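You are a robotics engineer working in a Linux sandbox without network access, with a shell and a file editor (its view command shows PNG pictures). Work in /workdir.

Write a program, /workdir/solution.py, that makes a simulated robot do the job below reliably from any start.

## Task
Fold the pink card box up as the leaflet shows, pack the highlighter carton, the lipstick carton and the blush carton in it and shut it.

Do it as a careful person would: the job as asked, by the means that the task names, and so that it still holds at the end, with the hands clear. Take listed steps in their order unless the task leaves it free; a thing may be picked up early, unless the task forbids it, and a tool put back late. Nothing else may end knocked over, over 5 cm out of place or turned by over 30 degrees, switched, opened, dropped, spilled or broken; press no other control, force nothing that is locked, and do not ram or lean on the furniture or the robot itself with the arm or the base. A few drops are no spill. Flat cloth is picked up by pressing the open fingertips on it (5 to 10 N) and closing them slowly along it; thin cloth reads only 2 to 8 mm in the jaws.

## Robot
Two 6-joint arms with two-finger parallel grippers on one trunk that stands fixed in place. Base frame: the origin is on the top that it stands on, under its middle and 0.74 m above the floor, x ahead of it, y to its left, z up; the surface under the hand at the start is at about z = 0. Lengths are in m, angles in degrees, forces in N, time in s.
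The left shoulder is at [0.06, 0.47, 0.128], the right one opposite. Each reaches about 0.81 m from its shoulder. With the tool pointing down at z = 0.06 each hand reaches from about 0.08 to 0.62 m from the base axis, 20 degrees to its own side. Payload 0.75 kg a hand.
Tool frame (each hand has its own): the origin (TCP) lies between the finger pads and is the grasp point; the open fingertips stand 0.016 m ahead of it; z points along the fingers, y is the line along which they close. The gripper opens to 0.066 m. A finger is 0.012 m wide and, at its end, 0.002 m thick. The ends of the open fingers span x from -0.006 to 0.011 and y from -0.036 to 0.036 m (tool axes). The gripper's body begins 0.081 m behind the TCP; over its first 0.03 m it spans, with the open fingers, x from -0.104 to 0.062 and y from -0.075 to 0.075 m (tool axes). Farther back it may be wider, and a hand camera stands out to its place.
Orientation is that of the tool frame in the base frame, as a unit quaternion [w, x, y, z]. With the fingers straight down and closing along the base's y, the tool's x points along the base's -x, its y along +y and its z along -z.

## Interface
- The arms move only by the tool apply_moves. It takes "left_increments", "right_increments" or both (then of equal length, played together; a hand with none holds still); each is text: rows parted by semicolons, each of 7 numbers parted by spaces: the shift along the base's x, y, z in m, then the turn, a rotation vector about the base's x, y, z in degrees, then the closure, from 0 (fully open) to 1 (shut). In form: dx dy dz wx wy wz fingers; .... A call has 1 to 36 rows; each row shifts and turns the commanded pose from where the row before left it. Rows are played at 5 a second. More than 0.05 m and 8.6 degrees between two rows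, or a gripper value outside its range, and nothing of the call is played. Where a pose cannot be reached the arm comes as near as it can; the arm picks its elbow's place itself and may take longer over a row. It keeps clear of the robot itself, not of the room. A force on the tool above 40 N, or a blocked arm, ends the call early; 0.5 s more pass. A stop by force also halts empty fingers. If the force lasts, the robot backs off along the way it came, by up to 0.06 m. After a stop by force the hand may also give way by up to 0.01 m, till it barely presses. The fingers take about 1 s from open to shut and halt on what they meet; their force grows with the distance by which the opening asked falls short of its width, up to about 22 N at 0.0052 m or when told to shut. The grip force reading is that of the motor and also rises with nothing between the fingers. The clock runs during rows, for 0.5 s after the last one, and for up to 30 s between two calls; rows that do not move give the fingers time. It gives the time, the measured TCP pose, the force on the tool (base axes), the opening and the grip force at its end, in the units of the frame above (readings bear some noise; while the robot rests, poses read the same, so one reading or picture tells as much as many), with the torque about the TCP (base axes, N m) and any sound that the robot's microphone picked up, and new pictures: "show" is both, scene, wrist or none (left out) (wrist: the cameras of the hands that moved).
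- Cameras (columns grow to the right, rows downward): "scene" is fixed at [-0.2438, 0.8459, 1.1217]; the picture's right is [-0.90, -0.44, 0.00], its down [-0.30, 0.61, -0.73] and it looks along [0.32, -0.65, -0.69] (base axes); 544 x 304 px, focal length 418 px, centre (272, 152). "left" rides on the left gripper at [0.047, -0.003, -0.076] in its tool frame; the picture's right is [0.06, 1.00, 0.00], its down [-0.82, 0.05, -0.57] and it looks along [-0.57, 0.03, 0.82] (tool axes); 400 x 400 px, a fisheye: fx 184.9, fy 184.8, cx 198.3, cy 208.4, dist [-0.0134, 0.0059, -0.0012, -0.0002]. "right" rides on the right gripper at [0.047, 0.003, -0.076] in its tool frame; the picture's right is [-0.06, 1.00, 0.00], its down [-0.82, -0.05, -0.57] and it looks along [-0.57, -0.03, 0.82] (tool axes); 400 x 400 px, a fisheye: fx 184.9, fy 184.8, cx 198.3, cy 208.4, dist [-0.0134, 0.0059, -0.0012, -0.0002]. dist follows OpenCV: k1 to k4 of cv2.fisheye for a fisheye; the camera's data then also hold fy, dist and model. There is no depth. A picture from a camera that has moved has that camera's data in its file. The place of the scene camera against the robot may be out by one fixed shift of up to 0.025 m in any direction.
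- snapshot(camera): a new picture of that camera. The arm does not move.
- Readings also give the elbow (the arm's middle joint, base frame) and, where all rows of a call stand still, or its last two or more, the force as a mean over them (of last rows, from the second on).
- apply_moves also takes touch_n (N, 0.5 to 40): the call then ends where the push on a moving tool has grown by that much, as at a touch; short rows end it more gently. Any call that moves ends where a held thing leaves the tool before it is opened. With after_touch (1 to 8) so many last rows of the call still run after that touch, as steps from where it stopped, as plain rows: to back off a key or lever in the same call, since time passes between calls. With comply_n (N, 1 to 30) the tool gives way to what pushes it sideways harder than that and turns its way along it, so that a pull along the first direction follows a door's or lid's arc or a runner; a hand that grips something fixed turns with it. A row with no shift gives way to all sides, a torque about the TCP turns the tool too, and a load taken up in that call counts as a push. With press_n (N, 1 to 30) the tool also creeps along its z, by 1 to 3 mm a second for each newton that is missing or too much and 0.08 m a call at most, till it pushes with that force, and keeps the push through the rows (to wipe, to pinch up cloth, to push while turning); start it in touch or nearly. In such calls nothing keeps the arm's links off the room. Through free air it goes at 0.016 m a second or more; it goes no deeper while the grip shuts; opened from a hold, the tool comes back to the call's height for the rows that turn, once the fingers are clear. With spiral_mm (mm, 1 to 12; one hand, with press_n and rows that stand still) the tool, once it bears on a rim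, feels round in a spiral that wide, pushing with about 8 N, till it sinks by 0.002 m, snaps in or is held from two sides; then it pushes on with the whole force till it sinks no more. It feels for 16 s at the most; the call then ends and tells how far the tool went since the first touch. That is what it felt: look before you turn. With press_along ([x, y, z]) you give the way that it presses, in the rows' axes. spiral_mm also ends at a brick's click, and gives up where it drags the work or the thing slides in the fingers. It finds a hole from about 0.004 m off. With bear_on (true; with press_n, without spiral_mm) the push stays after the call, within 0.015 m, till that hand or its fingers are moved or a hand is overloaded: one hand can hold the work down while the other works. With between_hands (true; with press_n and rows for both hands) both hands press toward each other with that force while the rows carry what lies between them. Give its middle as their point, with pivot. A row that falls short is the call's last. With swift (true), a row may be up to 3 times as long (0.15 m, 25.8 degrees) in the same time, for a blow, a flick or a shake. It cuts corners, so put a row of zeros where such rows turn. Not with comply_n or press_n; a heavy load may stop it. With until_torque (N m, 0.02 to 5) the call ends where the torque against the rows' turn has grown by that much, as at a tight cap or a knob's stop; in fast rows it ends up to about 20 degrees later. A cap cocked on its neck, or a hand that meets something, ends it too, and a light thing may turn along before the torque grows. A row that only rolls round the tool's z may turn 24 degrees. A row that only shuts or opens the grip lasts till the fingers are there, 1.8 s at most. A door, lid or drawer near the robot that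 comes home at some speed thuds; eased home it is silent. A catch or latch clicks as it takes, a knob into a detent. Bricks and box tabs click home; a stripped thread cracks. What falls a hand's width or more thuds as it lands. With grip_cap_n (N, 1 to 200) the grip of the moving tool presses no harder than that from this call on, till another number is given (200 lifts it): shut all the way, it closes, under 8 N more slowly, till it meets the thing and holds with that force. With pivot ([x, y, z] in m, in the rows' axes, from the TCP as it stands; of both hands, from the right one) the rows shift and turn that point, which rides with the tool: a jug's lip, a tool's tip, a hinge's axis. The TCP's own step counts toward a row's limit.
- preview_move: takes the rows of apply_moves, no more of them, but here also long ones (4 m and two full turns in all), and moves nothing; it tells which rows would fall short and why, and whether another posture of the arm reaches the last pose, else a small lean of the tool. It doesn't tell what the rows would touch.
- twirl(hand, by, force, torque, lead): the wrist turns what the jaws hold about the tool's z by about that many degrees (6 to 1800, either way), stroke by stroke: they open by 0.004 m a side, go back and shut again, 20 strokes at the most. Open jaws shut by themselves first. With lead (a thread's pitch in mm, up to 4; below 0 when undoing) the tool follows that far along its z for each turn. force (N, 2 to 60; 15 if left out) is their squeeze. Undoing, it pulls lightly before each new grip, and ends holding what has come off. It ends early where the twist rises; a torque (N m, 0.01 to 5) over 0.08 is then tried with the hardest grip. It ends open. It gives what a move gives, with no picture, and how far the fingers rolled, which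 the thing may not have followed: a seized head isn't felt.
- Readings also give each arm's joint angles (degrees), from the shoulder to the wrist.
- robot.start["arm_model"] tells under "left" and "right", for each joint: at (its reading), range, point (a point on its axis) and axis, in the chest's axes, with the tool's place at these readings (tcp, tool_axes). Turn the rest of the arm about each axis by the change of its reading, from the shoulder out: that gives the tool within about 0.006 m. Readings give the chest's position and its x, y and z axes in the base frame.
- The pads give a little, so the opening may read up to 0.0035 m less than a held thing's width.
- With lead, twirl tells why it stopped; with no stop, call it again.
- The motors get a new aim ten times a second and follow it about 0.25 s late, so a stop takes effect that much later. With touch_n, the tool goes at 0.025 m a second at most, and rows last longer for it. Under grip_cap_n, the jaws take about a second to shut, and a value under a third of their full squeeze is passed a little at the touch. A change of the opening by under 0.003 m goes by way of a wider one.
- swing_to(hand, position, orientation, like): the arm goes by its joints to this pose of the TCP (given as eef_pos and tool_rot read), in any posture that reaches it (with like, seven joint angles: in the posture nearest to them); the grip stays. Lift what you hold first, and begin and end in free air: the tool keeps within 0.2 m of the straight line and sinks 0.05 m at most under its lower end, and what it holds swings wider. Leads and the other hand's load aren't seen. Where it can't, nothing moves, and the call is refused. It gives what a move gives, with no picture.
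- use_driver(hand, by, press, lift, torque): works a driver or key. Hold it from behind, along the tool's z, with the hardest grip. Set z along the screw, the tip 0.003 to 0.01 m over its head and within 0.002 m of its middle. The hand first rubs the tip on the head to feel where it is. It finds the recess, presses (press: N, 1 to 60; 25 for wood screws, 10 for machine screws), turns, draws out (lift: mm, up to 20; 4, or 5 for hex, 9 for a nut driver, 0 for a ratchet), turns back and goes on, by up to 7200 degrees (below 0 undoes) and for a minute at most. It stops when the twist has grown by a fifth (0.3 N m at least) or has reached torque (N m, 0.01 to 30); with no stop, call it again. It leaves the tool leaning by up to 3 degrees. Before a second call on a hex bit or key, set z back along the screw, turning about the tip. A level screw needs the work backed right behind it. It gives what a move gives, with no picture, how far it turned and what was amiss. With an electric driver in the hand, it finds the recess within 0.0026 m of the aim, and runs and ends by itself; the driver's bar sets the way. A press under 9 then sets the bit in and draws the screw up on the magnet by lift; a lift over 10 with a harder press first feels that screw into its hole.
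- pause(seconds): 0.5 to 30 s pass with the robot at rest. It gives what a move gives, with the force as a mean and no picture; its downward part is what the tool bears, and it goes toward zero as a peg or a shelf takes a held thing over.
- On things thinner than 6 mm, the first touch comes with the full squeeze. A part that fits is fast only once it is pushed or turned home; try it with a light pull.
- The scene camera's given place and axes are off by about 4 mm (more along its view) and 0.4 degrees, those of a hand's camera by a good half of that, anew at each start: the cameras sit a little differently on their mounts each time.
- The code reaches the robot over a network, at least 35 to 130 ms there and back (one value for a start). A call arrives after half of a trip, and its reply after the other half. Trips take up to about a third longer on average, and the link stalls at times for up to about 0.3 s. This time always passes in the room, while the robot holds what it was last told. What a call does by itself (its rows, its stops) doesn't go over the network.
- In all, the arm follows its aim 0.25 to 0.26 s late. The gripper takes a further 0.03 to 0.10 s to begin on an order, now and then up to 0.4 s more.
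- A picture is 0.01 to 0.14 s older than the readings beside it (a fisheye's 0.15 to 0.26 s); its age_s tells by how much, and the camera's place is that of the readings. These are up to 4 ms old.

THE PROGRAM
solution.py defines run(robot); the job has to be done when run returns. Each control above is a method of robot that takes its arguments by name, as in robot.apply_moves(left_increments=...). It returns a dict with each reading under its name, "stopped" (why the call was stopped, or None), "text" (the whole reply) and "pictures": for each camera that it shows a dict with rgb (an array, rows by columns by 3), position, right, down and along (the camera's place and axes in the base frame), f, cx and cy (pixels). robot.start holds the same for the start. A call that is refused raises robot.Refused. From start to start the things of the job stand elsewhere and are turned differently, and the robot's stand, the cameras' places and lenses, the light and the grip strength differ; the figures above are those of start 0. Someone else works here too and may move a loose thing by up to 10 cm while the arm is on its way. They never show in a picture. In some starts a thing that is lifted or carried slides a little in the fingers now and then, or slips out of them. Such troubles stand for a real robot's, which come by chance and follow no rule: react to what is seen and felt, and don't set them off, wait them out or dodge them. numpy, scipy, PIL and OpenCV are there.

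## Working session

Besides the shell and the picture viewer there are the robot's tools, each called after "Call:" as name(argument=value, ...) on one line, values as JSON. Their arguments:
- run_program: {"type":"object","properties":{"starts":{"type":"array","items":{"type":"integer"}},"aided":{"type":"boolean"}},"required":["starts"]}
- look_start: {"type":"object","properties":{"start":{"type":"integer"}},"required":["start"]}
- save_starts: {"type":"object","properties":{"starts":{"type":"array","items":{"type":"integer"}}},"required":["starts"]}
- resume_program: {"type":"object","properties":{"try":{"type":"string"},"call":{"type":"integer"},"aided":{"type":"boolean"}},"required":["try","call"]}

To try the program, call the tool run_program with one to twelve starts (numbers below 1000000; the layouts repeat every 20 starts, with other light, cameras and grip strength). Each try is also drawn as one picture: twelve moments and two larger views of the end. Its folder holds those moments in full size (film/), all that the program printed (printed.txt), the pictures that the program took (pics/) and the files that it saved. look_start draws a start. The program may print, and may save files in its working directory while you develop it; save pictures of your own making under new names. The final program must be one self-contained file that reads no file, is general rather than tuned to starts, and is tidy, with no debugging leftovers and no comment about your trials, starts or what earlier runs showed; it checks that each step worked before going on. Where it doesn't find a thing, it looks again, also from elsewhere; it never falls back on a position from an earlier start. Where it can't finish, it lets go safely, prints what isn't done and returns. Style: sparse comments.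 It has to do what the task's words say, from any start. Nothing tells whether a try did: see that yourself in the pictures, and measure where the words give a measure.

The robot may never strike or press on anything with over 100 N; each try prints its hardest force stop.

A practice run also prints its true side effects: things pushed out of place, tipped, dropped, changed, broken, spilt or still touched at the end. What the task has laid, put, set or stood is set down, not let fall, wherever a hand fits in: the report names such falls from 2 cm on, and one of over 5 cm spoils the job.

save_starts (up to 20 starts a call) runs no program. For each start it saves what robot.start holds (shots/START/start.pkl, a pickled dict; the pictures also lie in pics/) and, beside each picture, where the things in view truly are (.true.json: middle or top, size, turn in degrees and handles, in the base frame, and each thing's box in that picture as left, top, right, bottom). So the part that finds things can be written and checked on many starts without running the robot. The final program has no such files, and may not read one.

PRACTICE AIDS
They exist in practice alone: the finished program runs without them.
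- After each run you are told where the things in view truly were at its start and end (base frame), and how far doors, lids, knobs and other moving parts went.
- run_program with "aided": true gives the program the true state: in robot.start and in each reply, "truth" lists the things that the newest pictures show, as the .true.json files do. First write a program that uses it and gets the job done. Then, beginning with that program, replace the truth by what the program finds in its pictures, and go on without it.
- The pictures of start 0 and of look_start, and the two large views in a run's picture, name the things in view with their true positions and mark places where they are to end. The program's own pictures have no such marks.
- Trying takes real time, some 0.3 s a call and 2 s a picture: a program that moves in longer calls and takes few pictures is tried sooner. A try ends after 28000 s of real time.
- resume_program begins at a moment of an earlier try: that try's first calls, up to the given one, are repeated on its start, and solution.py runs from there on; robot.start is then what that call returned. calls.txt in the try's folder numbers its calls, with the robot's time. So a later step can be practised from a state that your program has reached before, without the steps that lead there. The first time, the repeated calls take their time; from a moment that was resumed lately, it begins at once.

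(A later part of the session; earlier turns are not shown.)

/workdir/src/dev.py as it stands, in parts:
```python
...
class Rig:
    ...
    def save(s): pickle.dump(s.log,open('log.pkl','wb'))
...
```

```bash
cd /workdir && cat exp/ops.py
```

```text
def hold(rig,force,**spots):
    S={h:(vec(*at,3),R) for h,(at,R) in spots.items()}
    rig.play('_over',**{h:[Way(at+100*Z,R,0),Way(at+12*Z,R,0,step=20)] for h,(at,R) in S.items()},free=True)
    rig.play('_hold',**{h:[Way(at,R,0,step=5),Way(at,R,0,push=-0.7*force*Z)] for h,(at,R) in S.items()})
    for i in range(3):
        lack={h:force+3-rig.arm[h].force[2] for h in S}
        if max(map(abs,lack.values()))<3 or rig.fake: break
        rig.play('_bear',**{h:[Way(push=rig.arm[h].push-0.8*lack[h]*Z)] for h in S})
def up(rig,h,z=110):
    p=rig.B(rig.arm[h].tip(q=rig.arm[h].goal)); return [Way(p),Way(p+8*Z,step=4),Way(vec(p[0],p[1],max(z,p[2]+8)),step=20)]
def park(rig,*hs):
    rig.play('park',**{h:up(rig,h)+[Way(rig.B(vec(260,250*SIGN[h],160)),aim(90*SIGN[h]-rig.box[2],5,180*SIGN[h]-rig.box[2]))] for h in hs},free=not any(rig.arm[h].adrift for h in hs)); rig.anchor(*hs)
def drag(rig,*boxes):
    S={h:((20,112*SIGN[h]),aim(0,0,180)) for h in HANDS}
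    hold(rig,8,**S)
    for box in boxes:
        W={h:[] for h in HANDS}; b0=rig.box; n=int(max(norm(box[:2]-b0[:2])/6,abs(box[2]-b0[2])/2))+1
        for k in np.arange(1,n+1)/n:
            b=k*(box-b0)
            for h,(at,R) in S.items(): W[h].append(Way(rz(-b0[2])@vec(b[0],b[1],0)+rz(b[2])@vec(*at,3),rz(b[2])@R,0,push=rig.arm[h].push))
        rig.play('drag',**W,rest=1); rig.box=vec(*box)
    park(rig,*HANDS); rig.locate()
def carry(rig,h,at,cam,*boxes):
    R=aim(0,0,cam); at=vec(*at,32)
    rig.go(h,Way(at+60*Z,R,44),Way(at,R,44,step=12),tag='_straddle',free=True)
    rig.go(h,Way(at,R,0),rest=2,tag='grip')
    for box in boxes:
        rig.box=vec(*box); rig.go(h,Way(at,R,0),step=12,tag='carry')
    rig.go(h,Way(at,R,30),rest=1,tag='_open')
    park(rig,h); rig.locate()
def clamp(rig,h,at,R,force=6):
    at=vec(*at,30)
    rig.go(h,Way(at+50*Z,R,36),Way(at,R,36,step=12),tag='_straddle',free=True)
    rig.go(h,Way(at,R,0),rest=2,tag='_grip')
    rig.go(h,Way(at,R,0,push=-force*Z),tag='clamp')
def unclamp(rig,h):
    rig.go(h,Way(),Way(gap=30),rest=1,tag='_open')
def pry(rig,h,hinge,out,length,cam,force=15,top=50,fade=1):
    o=vec(cos(out),sin(out),0); c=vec(*hinge,0); R=aim(out,5,cam); f=np.sign(R[:,1]@o); arm=rig.arm[h]
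    def d(a): return o*cos(a)+Z*sin(a)
    def W(p,push=(0,0,0),step=None): return Way(p,R,66,f,push,step)
    e=c+o*length; p=e+o*7+Z*5
    rig.go(h,W(e+o*16+Z*100),W(e+o*16+Z*18,step=20),W(p,step=6),tag='_down',free=0.6)
    base=arm.force[2]
    for i in range(12):
        t=rig.B(arm.tip(f)); dz=np.clip(t[2]-1,0.7,2.2); p=p-dz*Z-o*np.clip((t-e)@o-2.5-0.6*(t[2]-dz),-1,dz)*(t[2]>2); rig.go(h,W(p),tag='feel')
        if arm.force[2]>base+2.5 or rig.fake and p[2]<1: break
    c[2]=p[2]; r=length-3
    rig.go(h,W(c+r*o,-5*o-Z,step=3),W(c+r*o,-force*o-2*Z),tag='push')
    for A in ((2,4,6,9,13,17),(22,27,32,38,44,50)):
        rig.go(h,*[W(c+r*d(a),-force*d(a)*(1-(1-fade)*a/top)+1.5*d(a+90)) for a in np.array(A)*top/50],tag='lift')
    rig.go(h,W(c+r*d(.56*top),-force*d(.56*top)*0.7*fade,step=5),W(c+length*d(.3*top),step=5),W(c+(length+8)*d(.3*top)),tag='off')
def fold(rig,h,hinge,out,length,cam,start,top=175,lean=19):
    o=vec(cos(out),sin(out),0); c=vec(*hinge,1.2); R=aim(out,6,cam); f=np.sign(R[:,1]@o); arm=rig.arm[h]
    def d(a): return o*cos(a)+Z*sin(a)
    def W(p,push=(0,0,0),step=None,a=0): return Way(p,aim(out,np.interp(a,(40,110),(6,lean)),cam),np.interp(a,(50,130),(66,30)),f,push,step)
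    r=length*0.75; low=np.clip(length*sin(start)-2,0,length-r)
    def E(a,far=0): return c+length*d(a)+far*o+np.interp(a,(35,75),(low,length-r))*R[:,2]
    rig.go(h,W(E(start,20)+20*Z),W(E(start,14)+5*Z,step=6),tag='behind',free=0.8)
    rig.go(h,W(E(start,8),step=4),tag='behind')
    for A in (np.linspace(start,50,8),(60,70,80,90)):
        rig.go(h,*[W(E(a),2*d(a+90)-d(a)*np.interp(a,(25,50),(5,0)),a=a) for a in A],tag='fold')
    if top<110:
        rig.go(h,W(c+r*d(top)-1.2*d(top+90),2*d(top+90),a=top),tag='press')
        rig.go(h,W(c+r*d(75),a=top),W(c+r*d(45)+18*o,a=top,step=12),W(c+o*45+70*Z,a=top),tag='back'); return
    for A in ((100,110,120,130,140,150),(160,168)):
        rig.go(h,*[W(c+r*d(a)-1.2*d(a+90),3*d(a+90),a=a) for a in A],tag='over')
    rig.go(h,W(c+r*d(top)-1.2*d(top+90),5*d(top+90),step=2,a=top),rest=2,tag='press')
    rig.go(h,*[W(c+r*d(a)-2*d(a+90),a=top) for a in range(160,70,-15)],W(c+o*12+r*Z,a=top),W(c+o*12+70*Z,a=90),tag='back')
def crease(rig,h,name,hinge,out,length,cam,force=15,**k):
    for i in range(3):
        rig.locate(False)
        if rig.ang(name)<5: pry(rig,h,hinge,out,length,cam,force)
        rig.locate(False)
        if rig.fake or rig.ang(name)>=5: fold(rig,h,hinge,out,length,cam,rig.ang(name) or 15,**k)
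        if rig.fake or rig.ang(name)>40: return
    raise Trouble(name)
def side(rig,h):
    s=SIGN[h]; crease(rig,h,h+' side',(15,91*s),90*s,53,180)
def ear(rig,h,s,e,top=168,r=47,z=35):
    c=vec(62.8*e,91*s,z)
    def W(a,gap=0,lift=0,**k):
        b=90-e*(90+s*a); return Way(c+r*vec(cos(b),sin(b),0)+lift*Z,aim(0,0,b),gap,**k)
    a0=rig.ang(HANDS[s<0]+(' back' if e>0 else ' front')+' ear')
    rig.go(h,W(a0,30,60),W(a0,30,step=15),tag='_ear',free=True)
    rig.go(h,W(a0),rest=1,tag='_grip')
    for A in (np.linspace(a0,60,17)[1:],np.linspace(60,top,17)[1:]): rig.go(h,*[W(a) for a in A],tag='ear')
    rig.go(h,*[W(a) for a in np.linspace(top,85,13)[1:]],W(85,20),W(85,20),W(85,20,60,step=15),tag='out')
def front_edge(rig):
    a=np.cumsum([rig.ang(n) for n in('front wall','wall top','inner wall')])
    return vec(-65.5,0,1.2)+sum(l*vec(-cos(b),0,sin(b)) for l,b in zip((52.3,6.3,50.7),a))
def front(rig,h,cam,y=-22):
    L=109.3
    for i in range(3):
        rig.locate(False)
        if front_edge(rig)[2]<8: pry(rig,h,(-65.5,10),180,L,cam,top=36,fade=0.45)
        if rig.fake or front_edge(rig)[2]>=8: break
    rig.go(OTHER[h],*up(rig,OTHER[h],80),tag='_up'); rig.locate(False)
    clamp(rig,OTHER[h],(25,91),aim(0,12,180))
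    rig.locate(False)
    c=vec(-65.5,y,1.2); o=-X
    def d(a): return o*cos(a)+Z*sin(a)
    def Rt(t): return aim(180,t,cam)
    e=front_edge(rig)+9*Z*rig.fake-vec(-65.5,0,1.2); a0=math.degrees(math.atan2(e[2],-e[0])); low=min(15,e[2]-2.5)
    def E(a,far=0): return c+(L-4)*d(a)+(far+3)*o-low*Z
    rig.go(h,Way(E(a0,24)+20*Z,Rt(15),0),Way(E(a0,16)+5*Z,Rt(15),0,step=6),tag='behind',free=0.8)
    rig.go(h,Way(E(a0,10),Rt(15),0,step=4),tag='behind')
    for A in (np.linspace(a0,25,6),range(30,61,5),range(65,91,5)):
        rig.go(h,*[Way(E(a),Rt(19),0,push=1.5*X,step=10) for a in A],tag='raise')
    c=vec(-63,y,54); f=np.sign(Rt(0)[0,1])
    rig.go(h,Way(c+30*d(95),Rt(19),0,push=3*X,step=6),tag='rise')
    for A in ((110,125,140),(155,170,180)):
        rig.go(h,*[Way(c+(30+(a-95)/9)*d(a),Rt(19*(180-a)/85),min(62,a-100),f,push=3*d(a+70),step=10) for a in A],tag='roll')
    rig.go(h,Way(c+40*d(180),Rt(0),62,f,push=3*d(250)),tag='spread')
    rig.go(h,Way(c+40*d(198),Rt(0),60,f,push=-3*Z,step=5),tag='straddle')
    for A in ((205,212),(220,230)):
        rig.go(h,*[Way(c+40*d(a),Rt(0),5-40*cos(a),f,push=-3*Z,step=5) for a in A],tag='tuck')
    for g in (20,10,0):
        rig.go(h,Way(vec(-62.5+max(0,g-8)/2,y,23),Rt(0),g),rest=1,tag='pinch')
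    rig.snap(h)
    rig.go(h,Way(gap=30),rest=1,tag='open')
    rig.go(h,*up(rig,h),tag='up'); unclamp(rig,OTHER[h])
def seat(rig,h,cam=0):
    R=aim(0,0,cam); p=vec(-61.5,0,56)
    rig.go(h,Way(p+30*Z,R,0),Way(p+5*Z,R,0,step=8),tag='_over',free=True)
    for F in (4,8,14,22): rig.go(h,Way(p-Z,R,0,push=-F*Z,step=3),tag='seat')
    rig.go(h,*up(rig,h),tag='up')
def lift_lid(rig,h,top=55):
    def W(b,gap=0,back=0,**k):
        R,p=frames({'back wall':b*1.1,'lid':-b*.1})['lid']; T=aim(0,15-b,0); return Way(R@vec(203,86.3*SIGN[h],24)+p-back*T[:,2],T,gap,**k)
    rig.go(h,W(0,30,70),W(0,30,step=15),tag='_wing',free=True)
    rig.go(h,W(0),rest=1,tag='_grip')
    rig.go(h,*[W(b) for b in np.linspace(0,top,15)[1:]],tag='lift')
    rig.go(h,*[W(b) for b in np.linspace(top,20,8)[1:]],W(20,24),W(20,24),W(20,24,70,step=15),tag='down')
def raise_lid(rig,h,y=45,cam=270):
    R=aim(0,0,cam); f=np.sign(R[0,1]); rig.locate(False)
    T,p=frames({n:rig.ang(n) for n in('back wall','lid')})['lid']; e=T@vec(240.7,0,1.2)+p; b0=math.degrees(math.atan2(e[2],e[0]-65.5)) if not rig.fake else 20
    def W(b,far=0,**k): return Way(vec(65.5+175*cos(b)+2+far,y,175*sin(b)-np.interp(b,(50,85),(14,20))),R,66,f,**k)
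    rig.go(h,W(b0,30)._replace(at=W(b0,30).at+75*Z),W(b0,30,step=15),tag='behind',free=True)
    for A in (np.linspace(b0,60,10),range(65,91,5)): rig.go(h,*[W(b,push=-0.7*X,step=12) for b in A],tag='raise')
    return W,b0
def shut(rig,h,y=48,cam=270,phi=102):
    raise_lid(rig,h,y,cam); f=np.sign(aim(0,0,cam)[0,1]); g=OTHER[h]
    def spot(x,lid,flap=0,bw=90,off=0):
        R,p=frames({'back wall':bw,'lid':lid+90-bw,'flap':flap})['lid' if x<240.7 else 'flap']; return R@vec(x,y,-off)+p,R[:,2]
    def A(l,tilt,gap=66,x=220,F=1,**k): p,n=spot(x,l,**k); return Way(p,aim(0,tilt,cam),gap,f,push=F*n)
    def B(l,fl,tilt,gap,bw=86): p,n=spot(266,l,fl,bw); return Way(p,aim(0,tilt,cam),gap,-f,push=n*(fl-40)/18,step=6)
    for L in ((5,10,15,20,25),(30,35,40)): rig.go(h,*[A(l,l*0.75) for l in L],tag='lid')
    rig.go(h,A(42,30,44),rest=1,tag='reach')
    rig.go(h,B(42,49,16,44,89),tag='land')
    for k in ((46,60,11,46,88),(50,72,2,50),(55,85,-5,52),(60,96,-10,52),(63,phi,-12,52),(68,phi,-12,52),(74,phi,-12,52)): rig.go(h,B(*k),tag='flap')
    rig.go(h,A(76,-6,60,193,bw=86),A(77,0,66,193,bw=86),tag='level')
    for l in (80,84,88,92): rig.go(h,A(l,4,66,193,4,bw=88)._replace(step=3),tag='press')
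    rig.go(h,A(92,4,66,193,0,bw=88,off=12)._replace(step=3),tag='ease')
    rig.go(h,A(90,4,66,193,0,bw=88,off=120),tag='ease')
    park(rig,*HANDS); rig.locate(); rig.snap(g)
def pack(rig,h,name,y,turn):
    rig.snap(h); t=rig.T[name+' carton']; c=rig.B(1000*np.array(t['centre'])); c[2]=12
    cam=turn+90+wrap(t['yaw']-270,90)-rig.box[2]; R=aim(0,0,cam); w=1000*t['size'][1]
    rig.go(h,Way(c+100*Z,R,66),Way(c+30*Z,R,66,step=20),tag='_over',free=True)
    rig.go(h,Way(c,R,66,step=10),tag='down'); rig.go(h,Way(gap=0),tag='grip')
    p=vec(1.6,y,6.5); R2=aim(0,0,turn)
    rig.go(h,Way(c+20*Z,R,step=10),Way(c+75*Z,R),Way(p+80*Z,R2),Way(p+10*Z,step=15),tag='carry')
    rig.go(h,Way(p,step=4),tag='set'); rig.go(h,Way(gap=min(66,w+12)),rest=1,tag='open')
    park(rig,h)
def steady(rig):
    h='right'; at=vec(-65,-57,56); R=aim(180,35,0)
    rig.go(h,Way(at+60*Z,R,44),Way(at+10*Z,step=15),tag='_over',free=True)
    rig.go(h,Way(at,step=4),Way(at,push=-14*Z),tag='steady')
```

```bash
cd /workdir && for f in exp/e13.py exp/e15.py exp/e19.py tools/dry.py tools/lib.py tools/tcal.py pr; do echo "#### $f"; cat $f; done; ls tools exp runs
```

```text
#### exp/e13.py
def main(rig):
    rig.anchor()
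    park(rig,*HANDS)
    drag(rig,(160,12,1))
    hold(rig,20,left=((0,35),aim(90,18,250)))
    side(rig,'right')
    park(rig,*HANDS); rig.locate()
    hold(rig,20,right=((0,-38),aim(-90,18,115)))
    side(rig,'left')
    for e in (1,-1): rig.locate(False); ear(rig,'left',1,e,180)
    park(rig,*HANDS); rig.locate()
    hold(rig,15,left=((0,38),aim(90,18,250)))
    for e in (1,-1): rig.locate(False); ear(rig,'right',-1,e,180)
    park(rig,*HANDS); rig.locate()
    carry(rig,'left',(0,91),0,(165,40,20),(190,60,45),(225,55,62),(270,25,90))
#### exp/e15.py
def main(rig):
    h='right'; y=-22; R=aim(0,4,90); f=np.sign(R[0,1])
    rig.go(h,Way(vec(-38,y,10),R,32,f,step=5),tag='low')
    for g in (24,18,12,0):
        rig.go(h,Way(vec(-62.5+max(0,g-8)/2,y,10),R,g),rest=1,tag='pinch')
    R=aim(0,0,90)
    rig.go(h,Way(vec(-62.5,y,10),R,0),rest=2,tag='soft',grip_cap_n=6)
    for F in (5,10,15):
        rig.go(h,Way(vec(-62.5,y,8),R,0,push=-F*Z),tag='down')
    rig.go(h,Way(gap=30),rest=1,tag='open',grip_cap_n=200)
    rig.go(h,*up(rig,h),tag='up')
    rig.snap(h)
#### exp/e19.py
def view(rig,h,x=60):
    s=SIGN[h]; cam=90*s if abs(rig.box[2])<45 else 90
    rig.go(h,Way(vec(x,-30*np.sign(cam),170),aim(90*s-rig.box[2],10,cam),66),rest=2,tag='_view',show='wrist'); park(rig,h)
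def main(rig):
    rig.locate()
    hold(rig,27,right=((139,25),aim(180,22,14)))
    crease(rig,'left','lid flap',(240.7,35),0,45,90,25,top=100)
    park(rig,*HANDS); rig.locate()
    carry(rig,'left',(0,91),0,(225,-15,55),(190,10,25),(172,12,0)); view(rig,'left')
    for h in HANDS:
        s=SIGN[h]
        hold(rig,22,**{OTHER[h]:((185,-38*s),aim(-90*s,18,115*s))})
        crease(rig,h,h+' lid wing',(200,87.2*s),90*s,45.2,180,top=171)
        park(rig,*HANDS); rig.locate()
    view(rig,'right')
    carry(rig,'left',(0,91),0,(185,15,25),(215,20,55),(240,20,80)); view(rig,'left')
    hold(rig,15,right=((8,-45),aim(180,20,14)))
    lift_lid(rig,'left')
    W,b0=raise_lid(rig,'left')
    rig.go('left',*[W(b) for b in range(82,29,-8)],W(34,25),W(34,25)._replace(at=W(34,25).at+80*Z),tag='back')
    park(rig,*HANDS); rig.locate()
    pack(rig,'right','lipstick',-3,180)
    pack(rig,'right','highlighter',46,90)
    pack(rig,'right','blush',-49,90); view(rig,'right',0)
    rig.locate(); steady(rig)
    shut(rig,'left')
    rig.r=rig.robot.pause(seconds=20); rig.n+=1; rig.locate(); view(rig,'right',0)
#### tools/dry.py
import sys,pickle,json,numpy as np
sys.path.insert(0,'/workdir')
import solution as S
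from scipy.spatial.transform import Rotation as Rot
from scipy.spatial import cKDTree
def hexa(c,n=8):
    c=np.array(c,float).reshape(2,2,2,3); N=[int(np.abs(np.diff(c,axis=k)).max()/n)+2 for k in range(3)]
    g=np.stack(np.meshgrid(*[np.linspace(0,1,k) for k in N],indexing='ij'),-1).reshape(-1,3); g=g[((g==0)|(g==1)).any(1)]
    return sum(c[i,j,k]*(np.abs(1-np.array([i,j,k])-g)).prod(1)[:,None] for i in(0,1) for j in(0,1) for k in(0,1))
def bx(x,y,z): return hexa([(a,b,c) for a in x for b in y for c in z])
def fing(s):
    L=((15.5,(-1,9),(0,2)),(-49,(-24,28),(4.5,24.5)),(-77,(-18,18),(4.5,30)))
    return np.vstack([hexa([(x,s*y,z) for z,xs,ys in L[i:i+2] for x in xs for y in ys],5) for i in(0,1)])
PARTS=dict(rail=bx((-20,20),(-75,75),(-101,-77)),fish=bx((15,62),(-10,10),(-93,-73)),d405=bx((-122,-20),(-22,22),(-142,-95)),wrist=bx((-28,28),(-35,35),(-225,-101)),fa=fing(1),fb=fing(-1))
FORE=bx((0,300),(-30,30),(-22,22)); NAMES=sum([[k]*len(v) for k,v in PARTS.items()],[])+['fore']*len(FORE)
def cloud(h,q,gap):
    p,R=S.fk(h,q); P=np.vstack([v+{'fa':1,'fb':-1}.get(k,0)*gap/2*S.Y for k,v in PARTS.items()])@R.T+p
    U=S.rz(-S.SIGN[h]*q[0])@S.ry(q[1]); return np.vstack([P,FORE@(U@S.ry(q[2]-90)).T+S.shoulder(h)+U@S.UPPER])
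BODY=np.array([n not in('fa','fb') for n in NAMES])
def check(C):
    d,i=cKDTree(C['left']).query(C['right'],distance_upper_bound=45); k=d.argmin(); best=(d[k],'l_'+NAMES[min(i[k],len(NAMES)-1)],'r_'+NAMES[k])
    for h in C:
        d=np.hypot(C[h][:,0],C[h][:,1])-np.where(C[h][:,2]<45,45,22); best=min(best,(d.min(),h[0]+'_'+NAMES[d.argmin()],'pole'))
    return best,min(C[h][BODY,2].min() for h in C)
ROWS={h:[] for h in S.HANDS}; _row=S.Arm.row
def row(s,q,gap,*a): ROWS[s.hand].append((q,gap,s.offset)); return _row(s,q,gap,*a)
S.Arm.row=row
class Fake:
    fake=1
    def __init__(s,i):
        if ':' in i:
            run,n=i.split(':'); import glob; L=pickle.load(open(sorted(glob.glob(f'/workdir/runs/{run}*'))[-1]+'/log.pkl','rb')); s.start=[e for e in L if e['n']==int(n)][-1]
        else:
            s.start=pickle.load(open(f'/workdir/shots/{i}/start.pkl','rb')); s.start['truth']=json.load(open(f'/workdir/shots/{i}/pics/000_scene.true.json'))['things']
        s.r=dict(s.start); s.r['pictures']={}; s.off={h:np.array(S.CAL[2][h][:6]) for h in S.HANDS}
    def apply_moves(s,**k):
        s.r=dict(s.r); rows={h:ROWS[h][:] for h in S.HANDS if ROWS[h]}
        for h in rows:
            ROWS[h].clear()
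            for r in k[h+'_increments'].split(';'): v=np.array(r.split(),float); assert S.norm(v[:3])<0.05 and S.norm(v[3:6])<8.6,v
        C={h:cloud(h,S.ik(h,*S.read_pose(s.r,h))+s.off[h],1000*s.r[h+'_opening']) for h in S.HANDS}
        best=(999,); low=999; n=len(list(rows.values())[0])
        for i in range(n):
            for h in rows: q,g,off=rows[h][i]; C[h]=cloud(h,q+off,g)
            b,l=check(C); best=min(best,b); low=min(low,l)
        t=''
        for h in rows:
            q=np.array([r[0] for r in rows[h]]); p,R=S.fk(h,q[-1]); s.r[h+'_opening']=rows[h][-1][1]/1000
            s.r[h+'_eef_pos']=p/1000; s.r[h+'_tool_rot']=Rot.from_matrix(R).as_quat(scalar_first=True); s.r[h+'_joint angles']=np.insert(q[-1],2,0)
            t+=' '.join('%d'%v for v in q[-1])+'; '
            if q[:,4].min()<18: t+='Q5 %d '%q[:,4].min()
            if len(q)>1 and np.abs(np.diff(q,axis=0)).max()>15: t+='JUMP %d '%np.abs(np.diff(q,axis=0)).max()
        if best[0]<25: t+='NEAR %d %s %s '%best
        if low<40: t+='low %d'%low
        s.r['text']=t; s.r['time']+=n/5+.6
        return s.r
    def swing_to(s,hand,position,orientation): s.r=dict(s.r); s.r[hand+'_eef_pos']=position; s.r[hand+'_tool_rot']=orientation; return s.r
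    def snapshot(s,camera): return dict(s.r,text='taken')
    def pause(s,seconds): return s.r
if __name__=='__main__':
    import os,io,contextlib,re; os.chdir('/tmp'); b=io.StringIO()
    try:
        with contextlib.redirect_stdout(b): S.run(Fake(sys.argv[1]))
    finally:
        for l in b.getvalue().split('\n'):
            if l and (len(sys.argv)>2 or re.search('Q5|JUMP|NEAR|low|TROUBLE|^t=',l)): print(re.sub(r' e\[.*?\] F\[.*?\]','',l))
#### tools/lib.py
import pickle,glob,time,sys,json
exec(compile(''.join(open(f'/workdir/src/{f}.py').read() for f in('kin','arm','box','see')),'lib','exec'))
np.set_printoptions(precision=2,suppress=True,linewidth=200)
#### tools/tcal.py
from lib import *
Q=np.load('v/truepose.npy')
for st in (17,2,10):
    L=[r for r in pickle.load(open(f'runs/004_start{st}/log.pkl','rb')) if r['tag']=='blank']
    arms={h:Arm(h,L[0]) for h in HANDS}; S=[]; t=time.time(); around=None; sh=[]
    for r in L:
        h=list(r['pictures'])[0]; arms[h].read(r); s=Shot(arms[h],r); pose,share=find_blank(s,around); sh.append(share)
        if share>.7:
            S.append((s,pose))
            if around is None: around=pose[:3]; print(around,time.time()-t)
    t1=time.time(); box,m=calibrate(arms,S); print(st,Q[st],box,np.array(sh),np.array(m),t1-t,time.time()-t1,sep='\n  ')
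    for h in HANDS: print(arms[h].errors)
#### pr
#!/bin/bash
d=$(ls -d runs/${1}* | tail -1); echo $d; grep -v -e '^=====' -e '^$' -e '^#[0-9]* _' -e '^box' -e ' feel ' -e 'snap scene *$' $d/printed.txt | sed -z 's/ *\n  ^/ ^/g' | cut -c1-${2:-260}
exp:
e10.py
e11.py
e12.py
e13.py
e14.py
e15.py
e16.py
e17.py
e18.py
e19.py
e2.py
e3.py
e4.py
e5.py
e6.py
e7.py
e8.py
e9.py
ops.py
ops_031.py

runs:
002_start0
003_start0
004_start10
004_start17
004_start2
005_start2
006_start2
007_start2
008_start2
009_start2
010_start2
011_start2
012_start2
013_start2
014_start2
015_start2
016_start2
017_start2
018_start2
019_start2
020_start2
021_start2
022_start2
023_start2
024_start2
025_start2
026_start2
027_start2
028_start2
029_start2
030_start2
031_start2

tools:
ba.py
cam.py
dry.py
errs.py
errs2.py
fing.py
flatfit.py
kp.py
kp2.py
leaf.py
lib.py
rect.py
shutgeo.py
side.py
stiff.py
tcal.py
top.py
trk.py
trk2.py
trk3.py
trk4.py
truthfit.py
```

```bash
cd /workdir && for f in exp/e14.py exp/e16.py exp/e17.py exp/e18.py; do echo "#### $f"; cat $f; done; ./pr 031 170; ls runs/031_start2 runs/031_start2/pics
```

```text
#### exp/e14.py
def main(rig):
    unclamp(rig,'left'); park(rig,'left'); rig.locate(); rig.snap('right')
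    seat(rig,'right',90)
    park(rig,'right'); rig.locate()
    clamp(rig,'right',(-62.5,45),aim(90,10,270))
    rig.locate(False); ear(rig,'left',-1,1); unclamp(rig,'right')
    park(rig,*HANDS); rig.locate()
    carry(rig,'left',(0,91),0,(270,-62,84))
    hold(rig,25,right=((140,0),aim(180,22,14)))
    crease(rig,'left','lid flap',(240.7,-20),0,45,90)
    park(rig,*HANDS); rig.locate()
    carry(rig,'left',(0,91),180,(200,-20,55),(165,0,25),(150,8,0))
    for h in HANDS:
        s=SIGN[h]
        hold(rig,22,**{OTHER[h]:((185,-38*s),aim(-90*s,18,115*s))})
        crease(rig,h,h+' lid wing',(200,87.2*s),90*s,45.2,180,top=171)
        park(rig,*HANDS); rig.locate()
#### exp/e16.py
def main(rig):
    for h in HANDS: rig.arm[h].adrift=True
    unclamp(rig,'left'); park(rig,*HANDS); rig.locate()
    clamp(rig,'right',(-62.5,45),aim(90,10,270))
    rig.locate(False); ear(rig,'left',-1,1); unclamp(rig,'right')
    park(rig,*HANDS); rig.locate()
    carry(rig,'left',(0,91),0,(270,-62,84))
    hold(rig,25,right=((140,0),aim(180,22,14)))
    crease(rig,'left','lid flap',(240.7,-20),0,45,90)
    park(rig,*HANDS); rig.locate()
    carry(rig,'left',(0,91),180,(210,-20,55),(180,0,25),(172,8,0))
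    for h in HANDS:
        s=SIGN[h]
        hold(rig,22,**{OTHER[h]:((185,-38*s),aim(-90*s,18,115*s))})
        crease(rig,h,h+' lid wing',(200,87.2*s),90*s,45.2,180,top=171)
        park(rig,*HANDS); rig.locate()
    carry(rig,'left',(0,91),180,(185,15,25),(215,20,55),(240,20,80))
    steady(rig)
    lift_lid(rig,'left')
    W,b0=raise_lid(rig,'left')
    rig.go('left',*[W(b) for b in range(82,29,-8)],W(34,15),W(34,15)._replace(at=W(34,15).at+80*Z),tag='back')
    park(rig,*HANDS); rig.locate()
    pack(rig,'right','lipstick',-3,180)
    pack(rig,'right','highlighter',46,90)
    pack(rig,'right','blush',-49,90)
    rig.locate(); steady(rig)
    shut(rig,'left')
    rig.r=rig.robot.pause(seconds=20); rig.n+=1; rig.locate()
def steady(rig):
    h='right'; at=vec(-62.5,-68,55); R=aim(180,30,90)
    rig.go(h,Way(at+60*Z,R,0),Way(at+10*Z,R,0,step=15),tag='_over',free=True)
    rig.go(h,Way(at,step=4),Way(at,push=-12*Z),tag='steady')
#### exp/e17.py
def main(rig):
    rig.locate()
    hold(rig,15,right=((8,-45),aim(180,20,14)))
    lift_lid(rig,'left'); rig.snap('left')
    W,b0=raise_lid(rig,'left')
    rig.go('left',*[W(b) for b in range(82,29,-8)],W(34,15),W(34,15)._replace(at=W(34,15).at+80*Z),tag='back')
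    park(rig,*HANDS); rig.locate()
    pack(rig,'right','lipstick',-3,180)
    pack(rig,'right','highlighter',46,90)
    pack(rig,'right','blush',-49,90)
    rig.locate(); rig.snap('right'); steady(rig)
    shut(rig,'left')
    rig.r=rig.robot.pause(seconds=20); rig.n+=1; rig.locate()
#### exp/e18.py
def view(rig,h,x=60):
    s=SIGN[h]; cam=90*s if abs(rig.box[2])<45 else 90
    rig.go(h,Way(vec(x,-30*np.sign(cam),170),aim(90*s-rig.box[2],10,cam),66),rest=2,tag='_view',show='wrist'); park(rig,h)
def main(rig):
    rig.locate()
    carry(rig,'left',(0,91),0,(285,-64,95)); view(rig,'left')
    hold(rig,25,right=((139,25),aim(180,22,14)))
    crease(rig,'left','lid flap',(240.7,35),0,45,90,18,top=100)
    park(rig,*HANDS); rig.locate()
    carry(rig,'left',(0,91),180,(210,-20,55),(180,0,25),(160,8,0)); view(rig,'left')
    for h in HANDS:
        s=SIGN[h]
        hold(rig,22,**{OTHER[h]:((185,-38*s),aim(-90*s,18,115*s))})
        crease(rig,h,h+' lid wing',(200,87.2*s),90*s,45.2,180,top=171)
        park(rig,*HANDS); rig.locate()
    view(rig,'right')
    carry(rig,'left',(0,91),180,(185,15,25),(215,20,55),(240,20,80)); view(rig,'left')
    hold(rig,15,right=((8,-45),aim(180,20,14)))
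    lift_lid(rig,'left')
    W,b0=raise_lid(rig,'left')
    rig.go('left',*[W(b) for b in range(82,29,-8)],W(34,25),W(34,25)._replace(at=W(34,25).at+80*Z),tag='back')
    park(rig,*HANDS); rig.locate()
    pack(rig,'right','lipstick',-3,180)
    pack(rig,'right','highlighter',46,90)
    pack(rig,'right','blush',-49,90); view(rig,'right',0)
    rig.locate(); steady(rig)
    shut(rig,'left')
    rig.r=rig.robot.pause(seconds=20); rig.n+=1; rig.locate(); view(rig,'right',0)
runs/031_start2
#168 start |l[317 -3 162] e[1.1 -0.6 1.9] F[-4 -4 1] |r[-182 47 158] e[-0.2 0.7 -1.6] F[1 -2 0]  pink(287 -67 1 95/0)
#180 push |l[283.8 34.2 0.4] e[1.1 -0.8 1.1] F[26 0 -2]  
#181 lift |l[283 35 8] e[2.4 -0.5 -3.4] F[19 -2 -4]  pink(288 -67 1 96/0) lf=10
#182 lift |l[277 35 25] e[9.2 -0.4 -6.7] F[23 1 8]  lf=33
#183 off |l[293 35 13] e[0.8 0.3 -0.4] F[-5 -2 -1]  lf=13
#184 behind |l[299.9 35.2 7.2] e[2.1 0.2 -1.1] F[0 0 2]  
#185 behind |l[291.3 35.7 3.1] e[-0.5 0.7 -0.1] F[5 2 1]  
#186 fold |l[270 36 27] e[1.3 0.7 0.6] F[5 2 -2]  lf=49
#187 fold |l[241 34 36] e[1.2 -0.6 0.9] F[-2 -2 -1]  lf=92
#188 press |l[236 34 36] e[-0. -0.8 1.3] F[-3 -3 2]  lf=99
#189 back |l[284 34 71] e[-2.2 -1.3 -0.2] F[0 0 -4]  lf=48
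#190 park |l[318 -4 160] e[0.2 -1. 0.1] F[2 2 -2] |r[-178 45 159] e[1.4 -0.9 -1.2] F[4 -4 0]  pink(289 -66 1 95/0)
#193 grip |l[1 93 31] e[1.1 2.4 -0.9] F[1 0 2] o1.4  pink(287 -66 2 95/0)
#194 carry |l[-1 91 31] e[-1.5 0.1 -0.5] F[-7 -6 -1] o1.4  pink(224 -17 2 55/0)
#195 carry |l[0 89 32] e[0.5 -2.4 -0. ] F[-1 -7 0] o1.4  pink(192 8 2 25/1)
#196 carry |l[1 90 32] e[0.6 -0.5 0.2] F[3 -7 -2] o1.4  pink(173 12 2 0/0)
#198 park |l[90 237 161] e[1.5 -1. 1.4] F[4 -3 2]  
#201 park |l[89 238 162] e[1.1 -0. 2.2] F[3 -4 1] o63.3  
#210 push |l[199.7 131.2 0.4] e[-0.3 1.8 1.2] F[-5 22 2]  
#211 lift |l[200.1 130.2 6.4] e[0.1 2.6 -5.2] F[1 14 -5]  llw=8
#212 lift |l[200 123 25] e[0.3 8.5 -6.3] F[-5 17 4]  llw=37
#213 off |l[200 139 10] e[-0.3 0.7 -3.4] F[4 -4 -3] o63.3  llw=29
#214 behind |l[199 141 16] e[-0.5 1.4 -0.4] F[-3 3 1] o63.3  
#215 behind |l[200 133 12] e[0.4 -0.8 0.7] F[-4 6 0] o63.3  
#216 fold |l[199 114 22] e[-1.1 -1.5 -2.4] F[-1 1 -5] o63.8  llw=51
#217 fold |l[200 88 32] e[0.3 1.6 -3.4] F[5 -4 0]  llw=90
#218 over |l[201 57 20] e[1.2 -1.2 0.8] F[-4 5 2]  llw=150
#219 over |l[201 53 10] e[1.1 -1. 0.9] F[-4 4 3]  llw=167
#220 press |l[201.3 52.7 7.5] e[1.3 -1.2 -0.2] F[-1 1 4]  llw=172
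#221 back |l[199 98 70] e[-1.4 -1.5 -1.4] F[-1 0 -3]  llw=92
#222 park |l[88 239 162] e[1.2 0.9 1.8] F[2 -3 1] |r[89 -262 159] e[1.7 0.1 -1.2] F[3 3 1]  
#233 push |r[200.7 -131.7 0.3] e[0.7 -2.3 1.6] F[-3 -21 2]  
#234 lift |r[201.2 -130.6 5.3] e[1.2 -3. -5.8] F[2 -13 -4]  rlw=7
#235 lift |r[202 -124 24] e[1.7 -9.3 -6.6] F[-6 -21 7]  pink(174 13 1 0/0) rlw=34
#236 off |r[199 -140 10] e[-0.5 -1.4 -2.8] F[6 8 -2]  rlw=14
#237 behind |r[199 -144 9] e[-0.8 0.3 1.3] F[-5 -5 1]  
#238 behind |r[199.8 -137.4 2.8] e[-0.2 0.8 -0.4] F[-4 -4 1]  
#239 fold |r[202 -120 22] e[1.8 -4.5 -4.4] F[0 -3 -2]  pink(174 12 1 1/0) rlw=44
#240 fold |r[202 -91 30] e[2.2 -4.6 -5.1] F[4 3 -2]  rlw=86
#241 over |r[202 -60 18] e[2. -1.4 -1. ] F[-3 -6 2]  rlw=151
#242 over |r[202 -56 8] e[2.1 -1.7 -1.4] F[-4 -5 3]  rlw=171
#243 press |r[202.3 -55.5 7.2] e[2.3 -1.6 -0.5] F[-5 -8 7]  rlw=172
#244 back |r[200 -100 65] e[0.3 -1.1 -6.3] F[-1 -2 -2]  rlw=93
#245 park |l[87 237 159] e[-0.3 0.3 -0.8] F[4 -4 1] |r[86 -265 157] e[1.8 -1.1 -2.9] F[3 4 0]  
#248 park |r[85 -263 158] e[1.4 0.2 -2. ] F[4 4 0]  
#250 grip |l[-2 91 30] e[-1.5 0.3 -1.6] F[0 1 2] o1.4  pink(174 12 1 0/0)
#251 carry |l[1 92 30] e[1.3 1. -1.5] F[2 6 1] o1.4  pink(186 17 2 24/0)
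#252 carry |l[0 90 32] e[-0.1 -0.6 -0.4] F[5 4 -1] o1.4  pink(216 20 3 54/0)
#253 carry |l[1 89 32] e[0.7 -1.5 -0.1] F[7 2 0] o1.4  pink(242 21 3 80/0)
#255 park |l[230 19 161] e[0.4 -0.9 1.3] F[-3 -4 1]  
#258 park |l[228 22 162] e[-0.8 -0.9 2.1] F[-2 -5 1]  
#263 lift |l[121 88 128] e[-0.5 1.7 -1.6] F[8 3 -4] o1.4  rbe=87 bw=58 lbe=88
#264 down |l[180 86 142] e[-0.4 -0.5 0.6] F[0 0 -3]  rbe=86 llw=90 bw=19 lbe=86
#265 behind |l[262 43 44] e[-0.1 -1.7 -0.5] F[0 -2 2]  bw=18
#266 raise |l[154 46 135] e[-0.9 1.1 -0.6] F[5 3 -2]  l=8 bw=54 lbe=88
#267 raise |l[67 47 155] e[-0.6 1.8 0.2] F[7 3 -2]  rbe=89 bw=84 l=9
#268 back |l[239 46 164] e[1.2 1.2 0.5] F[0 1 -4]  rbe=86 bw=31 lbe=86
#269 park |l[227 22 162] e[-0.6 -0.1 2.1] F[-3 -4 2] |r[-265 -65 159] e[-0.1 0.4 -0.6] F[5 -3 0]  l=0
#271 snap right  
#273 down |r[-294 37 10] e[0.3 0.3 -2.2] F[1 1 3]  
#274 grip |r[-294 37 9] e[-0.4 -0. -3.1] F[1 0 3] o23.0  
#275 carry |r[1 -3 17] e[-0.4 -0.2 0.7] F[2 0 2] o23.0  lips(245 23 27 -10/1)
#276 set |r[2.9 -3.5 7.3] e[1.3 -0.5 0.8] F[2 -1 1] o23.0  lips(245 24 17 -10/1)
#277 open |r[1.9 -3.2 5.2] e[0.3 -0.2 -1.3] F[-1 0 2]  lips(246 24 14 -10/0)
#278 park |r[-262 -66 160] e[2.6 -0. -0.3] F[4 -3 1]  
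#279 snap right  
#281 down |r[-311 122 10] e[0.8 -0.4 -1.5] F[1 0 3]  
#282 grip |r[-311 122 10] e[0.4 -0.5 -1.9] F[0 0 5] o54.9  
#283 carry |r[3 44 19] e[1.2 -2.3 2.1] F[1 1 2] o54.9  high(198 33 25 -10/1)
#284 set |r[2.6 43.7 7.7] e[1. -2.3 1.2] F[2 0 2] o54.9  high(198 33 15 -10/1)
#285 open |r[2.3 43.5 6.6] e[0.7 -2.5 0.1] F[1 0 2]  high(198 32 12 -10/0)
#286 park |r[-265 -67 160] e[-0.1 -1. 0.1] F[4 -3 0]  
#287 snap right  
#289 down |r[-276 -50 11] e[0.9 -0.3 -1.4] F[0 0 3]  
#290 grip |r[-276 -49 9] e[0.5 0.3 -2.7] F[2 -1 4] o49.0  
#291 carry |r[5 -49 19] e[3. 0.3 2.7] F[1 0 3] o49.0  blus(289 18 27 -10/1)
#292 set |r[3 -48 8] e[1.7 0.9 2. ] F[1 -1 2] o49.0  blus(289 17 16 -10/1)
#293 open |r[3.1 -48.3 7.8] e[1.5 0.7 1.3] F[1 0 2]  blus(289 17 12 -10/0)
#294 park |r[-264 -66 159] e[0.7 -0.4 -1. ] F[4 -3 1]  
#296 park |r[-263 -66 160] e[1.7 -0.3 0.2] F[4 -2 0]  
#299 steady |r[-66 -57 55] e[-1.3 0.4 -1. ] F[0 -1 15]  
#300 behind |l[248 49 76] e[0.6 0.6 -0.1] F[-1 -1 3]  
#301 raise |l[155 48 135] e[0.2 -0. -0.8] F[5 4 -1]  l=3 lbe=88 bw=57 rbe=87
#302 raise |l[68 49 155] e[0.2 1.4 0.1] F[6 3 -2]  l=7 rbe=89 lbe=89
#303 lid |l[25 48 145] e[1. 0. -1.7] F[-6 -4 2]  l=24
#304 lid |l[3 48 131] e[1.8 0. -1.4] F[-6 -3 2]  l=39
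#305 reach |l[-2 49 130] e[-0.2 0.5 -0.3] F[-6 -4 2]  l=41
#306 land |l[-41 48 146] e[0.3 0.2 -0. ] F[6 2 -2]  lf=53 l=40
#307 flap |l[-45 49 134] e[0.1 0.5 0.5] F[2 1 1]  lf=67 l=44
#308 flap |l[-47 49 122] e[-0.4 0.7 1.3] F[6 3 -1]  lf=75 l=50
#309 flap |l[-49 49 106] e[-0.5 0.7 0.4] F[6 2 -1]  lf=80 l=61 bw=83
#310 flap |l[-48 47 94] e[-0.1 -0.5 1.4] F[6 4 1]  lf=92 l=63
#311 flap |l[-47 47 86] e[0.4 -0.7 1.1] F[7 3 0]  lf=99 l=65
#312 flap |l[-49 47 78] e[0.9 -0.7 2.6] F[-2 0 5]  high(199 33 12 -11/0) pink(242 23 1 80/0) lf=100 l=69 rlw=92 bw=85
#313 flap |l[-53 48 65] e[-1.3 -0.5 2.7] F[-6 -1 5]  blus(289 17 11 -11/0) lips(246 25 14 -11/0) lf=97 l=78 bw=86
#314 level |l[-3 48 69] e[0.8 0.2 -2.7] F[-7 -4 1]  lf=94 l=81
#315 press |l[-4 48 64] e[1.7 0.2 -4.5] F[-7 -4 1]  blus(289 17 12 -10/0) lf=93 l=85 bw=88
#316 press |l[-6 48 60] e[1.2 -0.2 -3. ] F[-1 -1 5]  lf=91 l=88
#317 press |l[-6 48 55] e[1.2 -0.3 -2.4] F[-1 0 4]  lf=88 l=91
#318 press |l[-6 48 52] e[1. -0.4 -1.1] F[-1 0 8]  lf=85 l=94
#319 ease |l[-7 47 62] e[0.8 -1.1 -3.1] F[1 0 -3]  wt=85
#320 ease |l[-6 48 170] e[0.9 0. -5.7] F[0 0 -2]  
#321 park |l[229 22 160] e[1.1 -0.1 -0.1] F[-3 -4 2] |r[-264 -66 159] e[0.8 -0.5 -0.9] F[4 -2 1]  lips(246 24 14 -10/0)
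#323 snap right  
#327 park |r[-264 -64 160] e[1.4 0.3 0.3] F[5 -3 0]  
t=782
runs/031_start2:
calls.txt
film
film.png
log.pkl
pics
printed.txt
solution.py

runs/031_start2/pics:
216_scene.json
216_scene.png
239_scene.json
239_scene.png
247_scene.json
247_scene.png
248_left.json
248_left.png
272_scene.json
272_scene.png
296_scene.json
296_scene.png
297_right.json
297_right.png
307_scene.json
307_scene.png
308_left.json
308_left.png
322_scene.json
322_scene.png
323_right.json
323_right.png
331_right.json
331_right.png
340_right.json
340_right.png
348_right.json
348_right.png
350_scene.json
350_scene.png
376_scene.json
376_scene.png
377_right.json
377_right.png
379_scene.json
379_scene.png
380_right.json
380_right.png
```

View /workdir/start0/pics/000_scene.png

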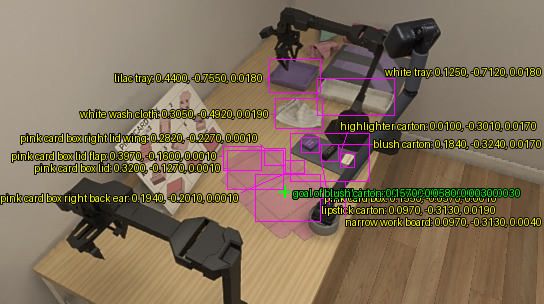

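```bash
cd /workdir && python3 -c "
from PIL import Image
import glob
f=['runs/031_start2/pics/%s.png'%n for n in ('248_left','297_right','308_left','323_right','348_right','380_right')]
im=Image.new('RGB',(1500,1000))
for i,x in enumerate(f): im.paste(Image.open(x).resize((500,500),Image.LANCZOS),(500*(i%3),500*(i//3)))
im.save('v/m1.png')"; cat exp/e4.py | head -60; cat tools/flatfit.py
```

```text
def main(rig):
    pr=np.array([0.2,-0.075,0.04])
    R=frame([0,-1,-0.9],[0,0,-1]); p=np.array([0.2,0.135,0.1])-R@[0.047,0,-0.076]
    rig.play(left=[([0.2,0.15,0.2],rz(-80)@ry(-30)@DOWN,0),(p,R,0)])
    rig.play(right=[([0.25,-0.2,0.15],rz(40)@DOWN,0)])
    for g,az in ((0,0),(0,-90),(1,-90),(1,0),(1,90),(1,180)):
        rig.play(right=[(pr,rz(az)@DOWN,g)],rest=8); rig.snap('left','grip')
import sys; sys.path.insert(0,'/workdir/tools'); sys.path.insert(0,'/workdir/src')
from cam import *
from base0 import *
from scipy.ndimage import map_coordinates, gaussian_filter
from scipy.optimize import least_squares
HALF=np.array([(-174,88),(-119,89),(-119,134),(-102,142.7),(-62.8,143),(62.8,143),(100,142.7),(117,134),(118,89),(121.5,89),(130,105),(145,120),(170,131),(213,131),(232,89),(240.7,84),(284.7,73)])
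def outline(H): return np.vstack([H,H[::-1]*[1,-1]])
def samples(H,step=5):
    O=outline(H); I=[];T=[]
    for i in range(len(O)):
        l=np.linalg.norm(O[(i+1)%len(O)]-O[i]); n=int(l/step)
        for k in range(n): I.append(i);T.append((k+.5)/n)
    return np.array(I),np.array(T)
def pts(H,I,T,z=2.0):
    O=outline(H); a=O[I];b=O[(I+1)%len(O)]; d=(b-a)/np.linalg.norm(b-a,axis=1)[:,None]
    return np.c_[a+(b-a)*T[:,None],np.full(len(I),z)]/1000,np.c_[d,0*T],np.c_[-d[:,1],d[:,0],0*T]
def feats(rgb):
    f=gaussian_filter(rgb.astype(float),(0.6,0.6,0))+4
    return np.log(f[...,0]*f[...,2]/f[...,1]**2),f.mean(2)
def moved(c,x):
    R=rot(x[3:]); d=dict(c); d['position']=c['position']+x[:3]/1000
    for k in('right','down','along'): d[k]=R@c[k]
    return d
def measure(c,F,P,D,N,rng):
    uv=project(c,P); t=project(c,P+D*1e-4)-uv; t/=np.linalg.norm(t,axis=1)[:,None]; n=np.c_[-t[:,1],t[:,0]]
    n*=np.sign(((project(c,P+N*1e-4)-uv)*n).sum(1))[:,None]
    s=np.arange(-rng-4,rng+4.1,0.5); S=uv[:,None]+n[:,None]*s[None,:,None]
    p=map_coordinates(F[0],[S[...,1],S[...,0]],order=1); l=map_coordinates(F[1],[S[...,1],S[...,0]],order=1)
    thr=F[2]; cross=(p[:,8:-9]>thr)&(p[:,9:-8]<=thr)&(p[:,2:-15]>thr+0.1)&(p[:,15:-2]<thr-0.1)&(l[:,2:-15]>60)&(l[:,15:-2]>60)
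    d=np.where(cross,np.abs(s[8:-9]),1e3); j=d.argmin(1)+8; ok=d.min(1)<1e3; i=np.arange(len(P))
    hi=p[i,j-6];lo=p[i,j+7]; W=np.clip((p[i[:,None],j[:,None]+np.arange(-5,7)]-lo[:,None])/(hi-lo+1e-9)[:,None],0,1)
    off=s[j-5]-0.25+W.sum(1)*0.5
    return ok,uv+n*off[:,None],n
def fitcam(c,q,H):
    I,T=samples(H); P,D,N=pts(H,I,T); B=rz(q[2]); o=np.r_[q[:2]/1000,0]; P=P@B.T+o;D=D@B.T;N=N@B.T
    F=feats(c['rgb']); v=F[0][F[1]>70]; pk=np.percentile(v,92); F=F+(pk-0.25,)
    m=((F[0]>F[2])&(F[1]>60)).astype(float)-((F[0]<F[2]-0.08)&(F[1]>60))
    best=None; ms=gaussian_filter(m,2)
    for w in np.array(np.meshgrid(*[np.arange(-7.5,8,1.5)]*3)).reshape(3,-1).T:
        cc=moved(c,np.r_[0,0,0,w]); a=project(cc,P-N*0.008);b=project(cc,P+N*0.008)
        sc=np.clip(map_coordinates(ms,a.T[::-1],order=0),0,1)@np.clip(-map_coordinates(ms,b.T[::-1],order=0),0,1)
        if best is None or sc>best[0]: best=(sc,w)
    x=np.r_[0,0,0,best[1]]
    for rng in (16,12,8,5,3,3):
        ok,m,n=measure(moved(c,x),F,P,D,N,rng)
        s=least_squares(lambda x:np.r_[((project(moved(c,x),P[ok])-m[ok])*n[ok]).sum(1),x[:3]/40*rng/3,x[3:]/20],x,loss='cauchy',f_scale=rng/5); x=s.x
    return x,ok,m,n,s
if __name__=='__main__':
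    Q=np.load('v/truepose.npy'); V=[]
    for st in (17,2,10):
        for r in pickle.load(open(f'runs/004_start{st}/log.pkl','rb')):
            if r['tag']=='blank':
                h,c=list(r['pictures'].items())[0]; x,ok,m,n,s=fitcam(c,Q[st],HALF)
                V.append(dict(st=st,h=h,c=c,x=x,r=r,nok=ok.sum(),res=np.median(np.abs(s.fun)),sd=np.sqrt(np.diag(np.linalg.inv(s.jac.T@s.jac)))))
    pickle.dump(V,open('v/V.pkl','wb'))
    k=3300; acc=0;W=0
    for v in V:
        if v['nok']<40 or v['res']>0.8: continue
        q=Q[v['st']];B=rz(q[2]);o=np.r_[q[:2]/1000,0.002];c=moved(v['c'],v['x'])
        u,vv=np.meshgrid(np.arange(int(0.49*k)),np.arange(int(0.3*k))); P=np.stack([u/k-0.19,0.15-vv/k,0*u],-1)@B.T+o
        im=warp(c,P[0,0],B[:,0]/k,-B[:,1]/k,u.shape[1],u.shape[0]).astype(np.float32)
        mk=cv2.erode((gaussian_filter(c['rgb'].mean(2),1.5)>62).astype(np.uint8),np.ones((7,7))); mk=warp(dict(c,rgb=mk.astype(np.float32)),P[0,0],B[:,0]/k,-B[:,1]/k,u.shape[1],u.shape[0])>0.9
        w=mk*(c['position'][2]/np.linalg.norm(P-c['position'],axis=2)**3)**3; acc=acc+im*w[...,None];W=W+w
    m=np.clip(acc/(W[...,None]+1e-9)*1.25,0,255).astype(np.uint8)[:,:,::-1].copy(); np.save('v/mosaic.npy',m)
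    for x in range(-180,300,10):
        for y in range(-140,150,10): cv2.circle(m,(round((x+190)*k/1000),round((150-y)*k/1000)),2 if x%50==0 and y%50==0 else 1 if (x%50==0 or y%50==0) else 0,(255,0,0),-1)
    cv2.polylines(m,[np.round(((HALF*[1,-1])+[190,150])*k/1000).astype(np.int32)],False,(0,255,0))
    cv2.imwrite('v/a.png',m)
    print([(v['nok'],round(v['res'],1)) for v in V][:30])
```

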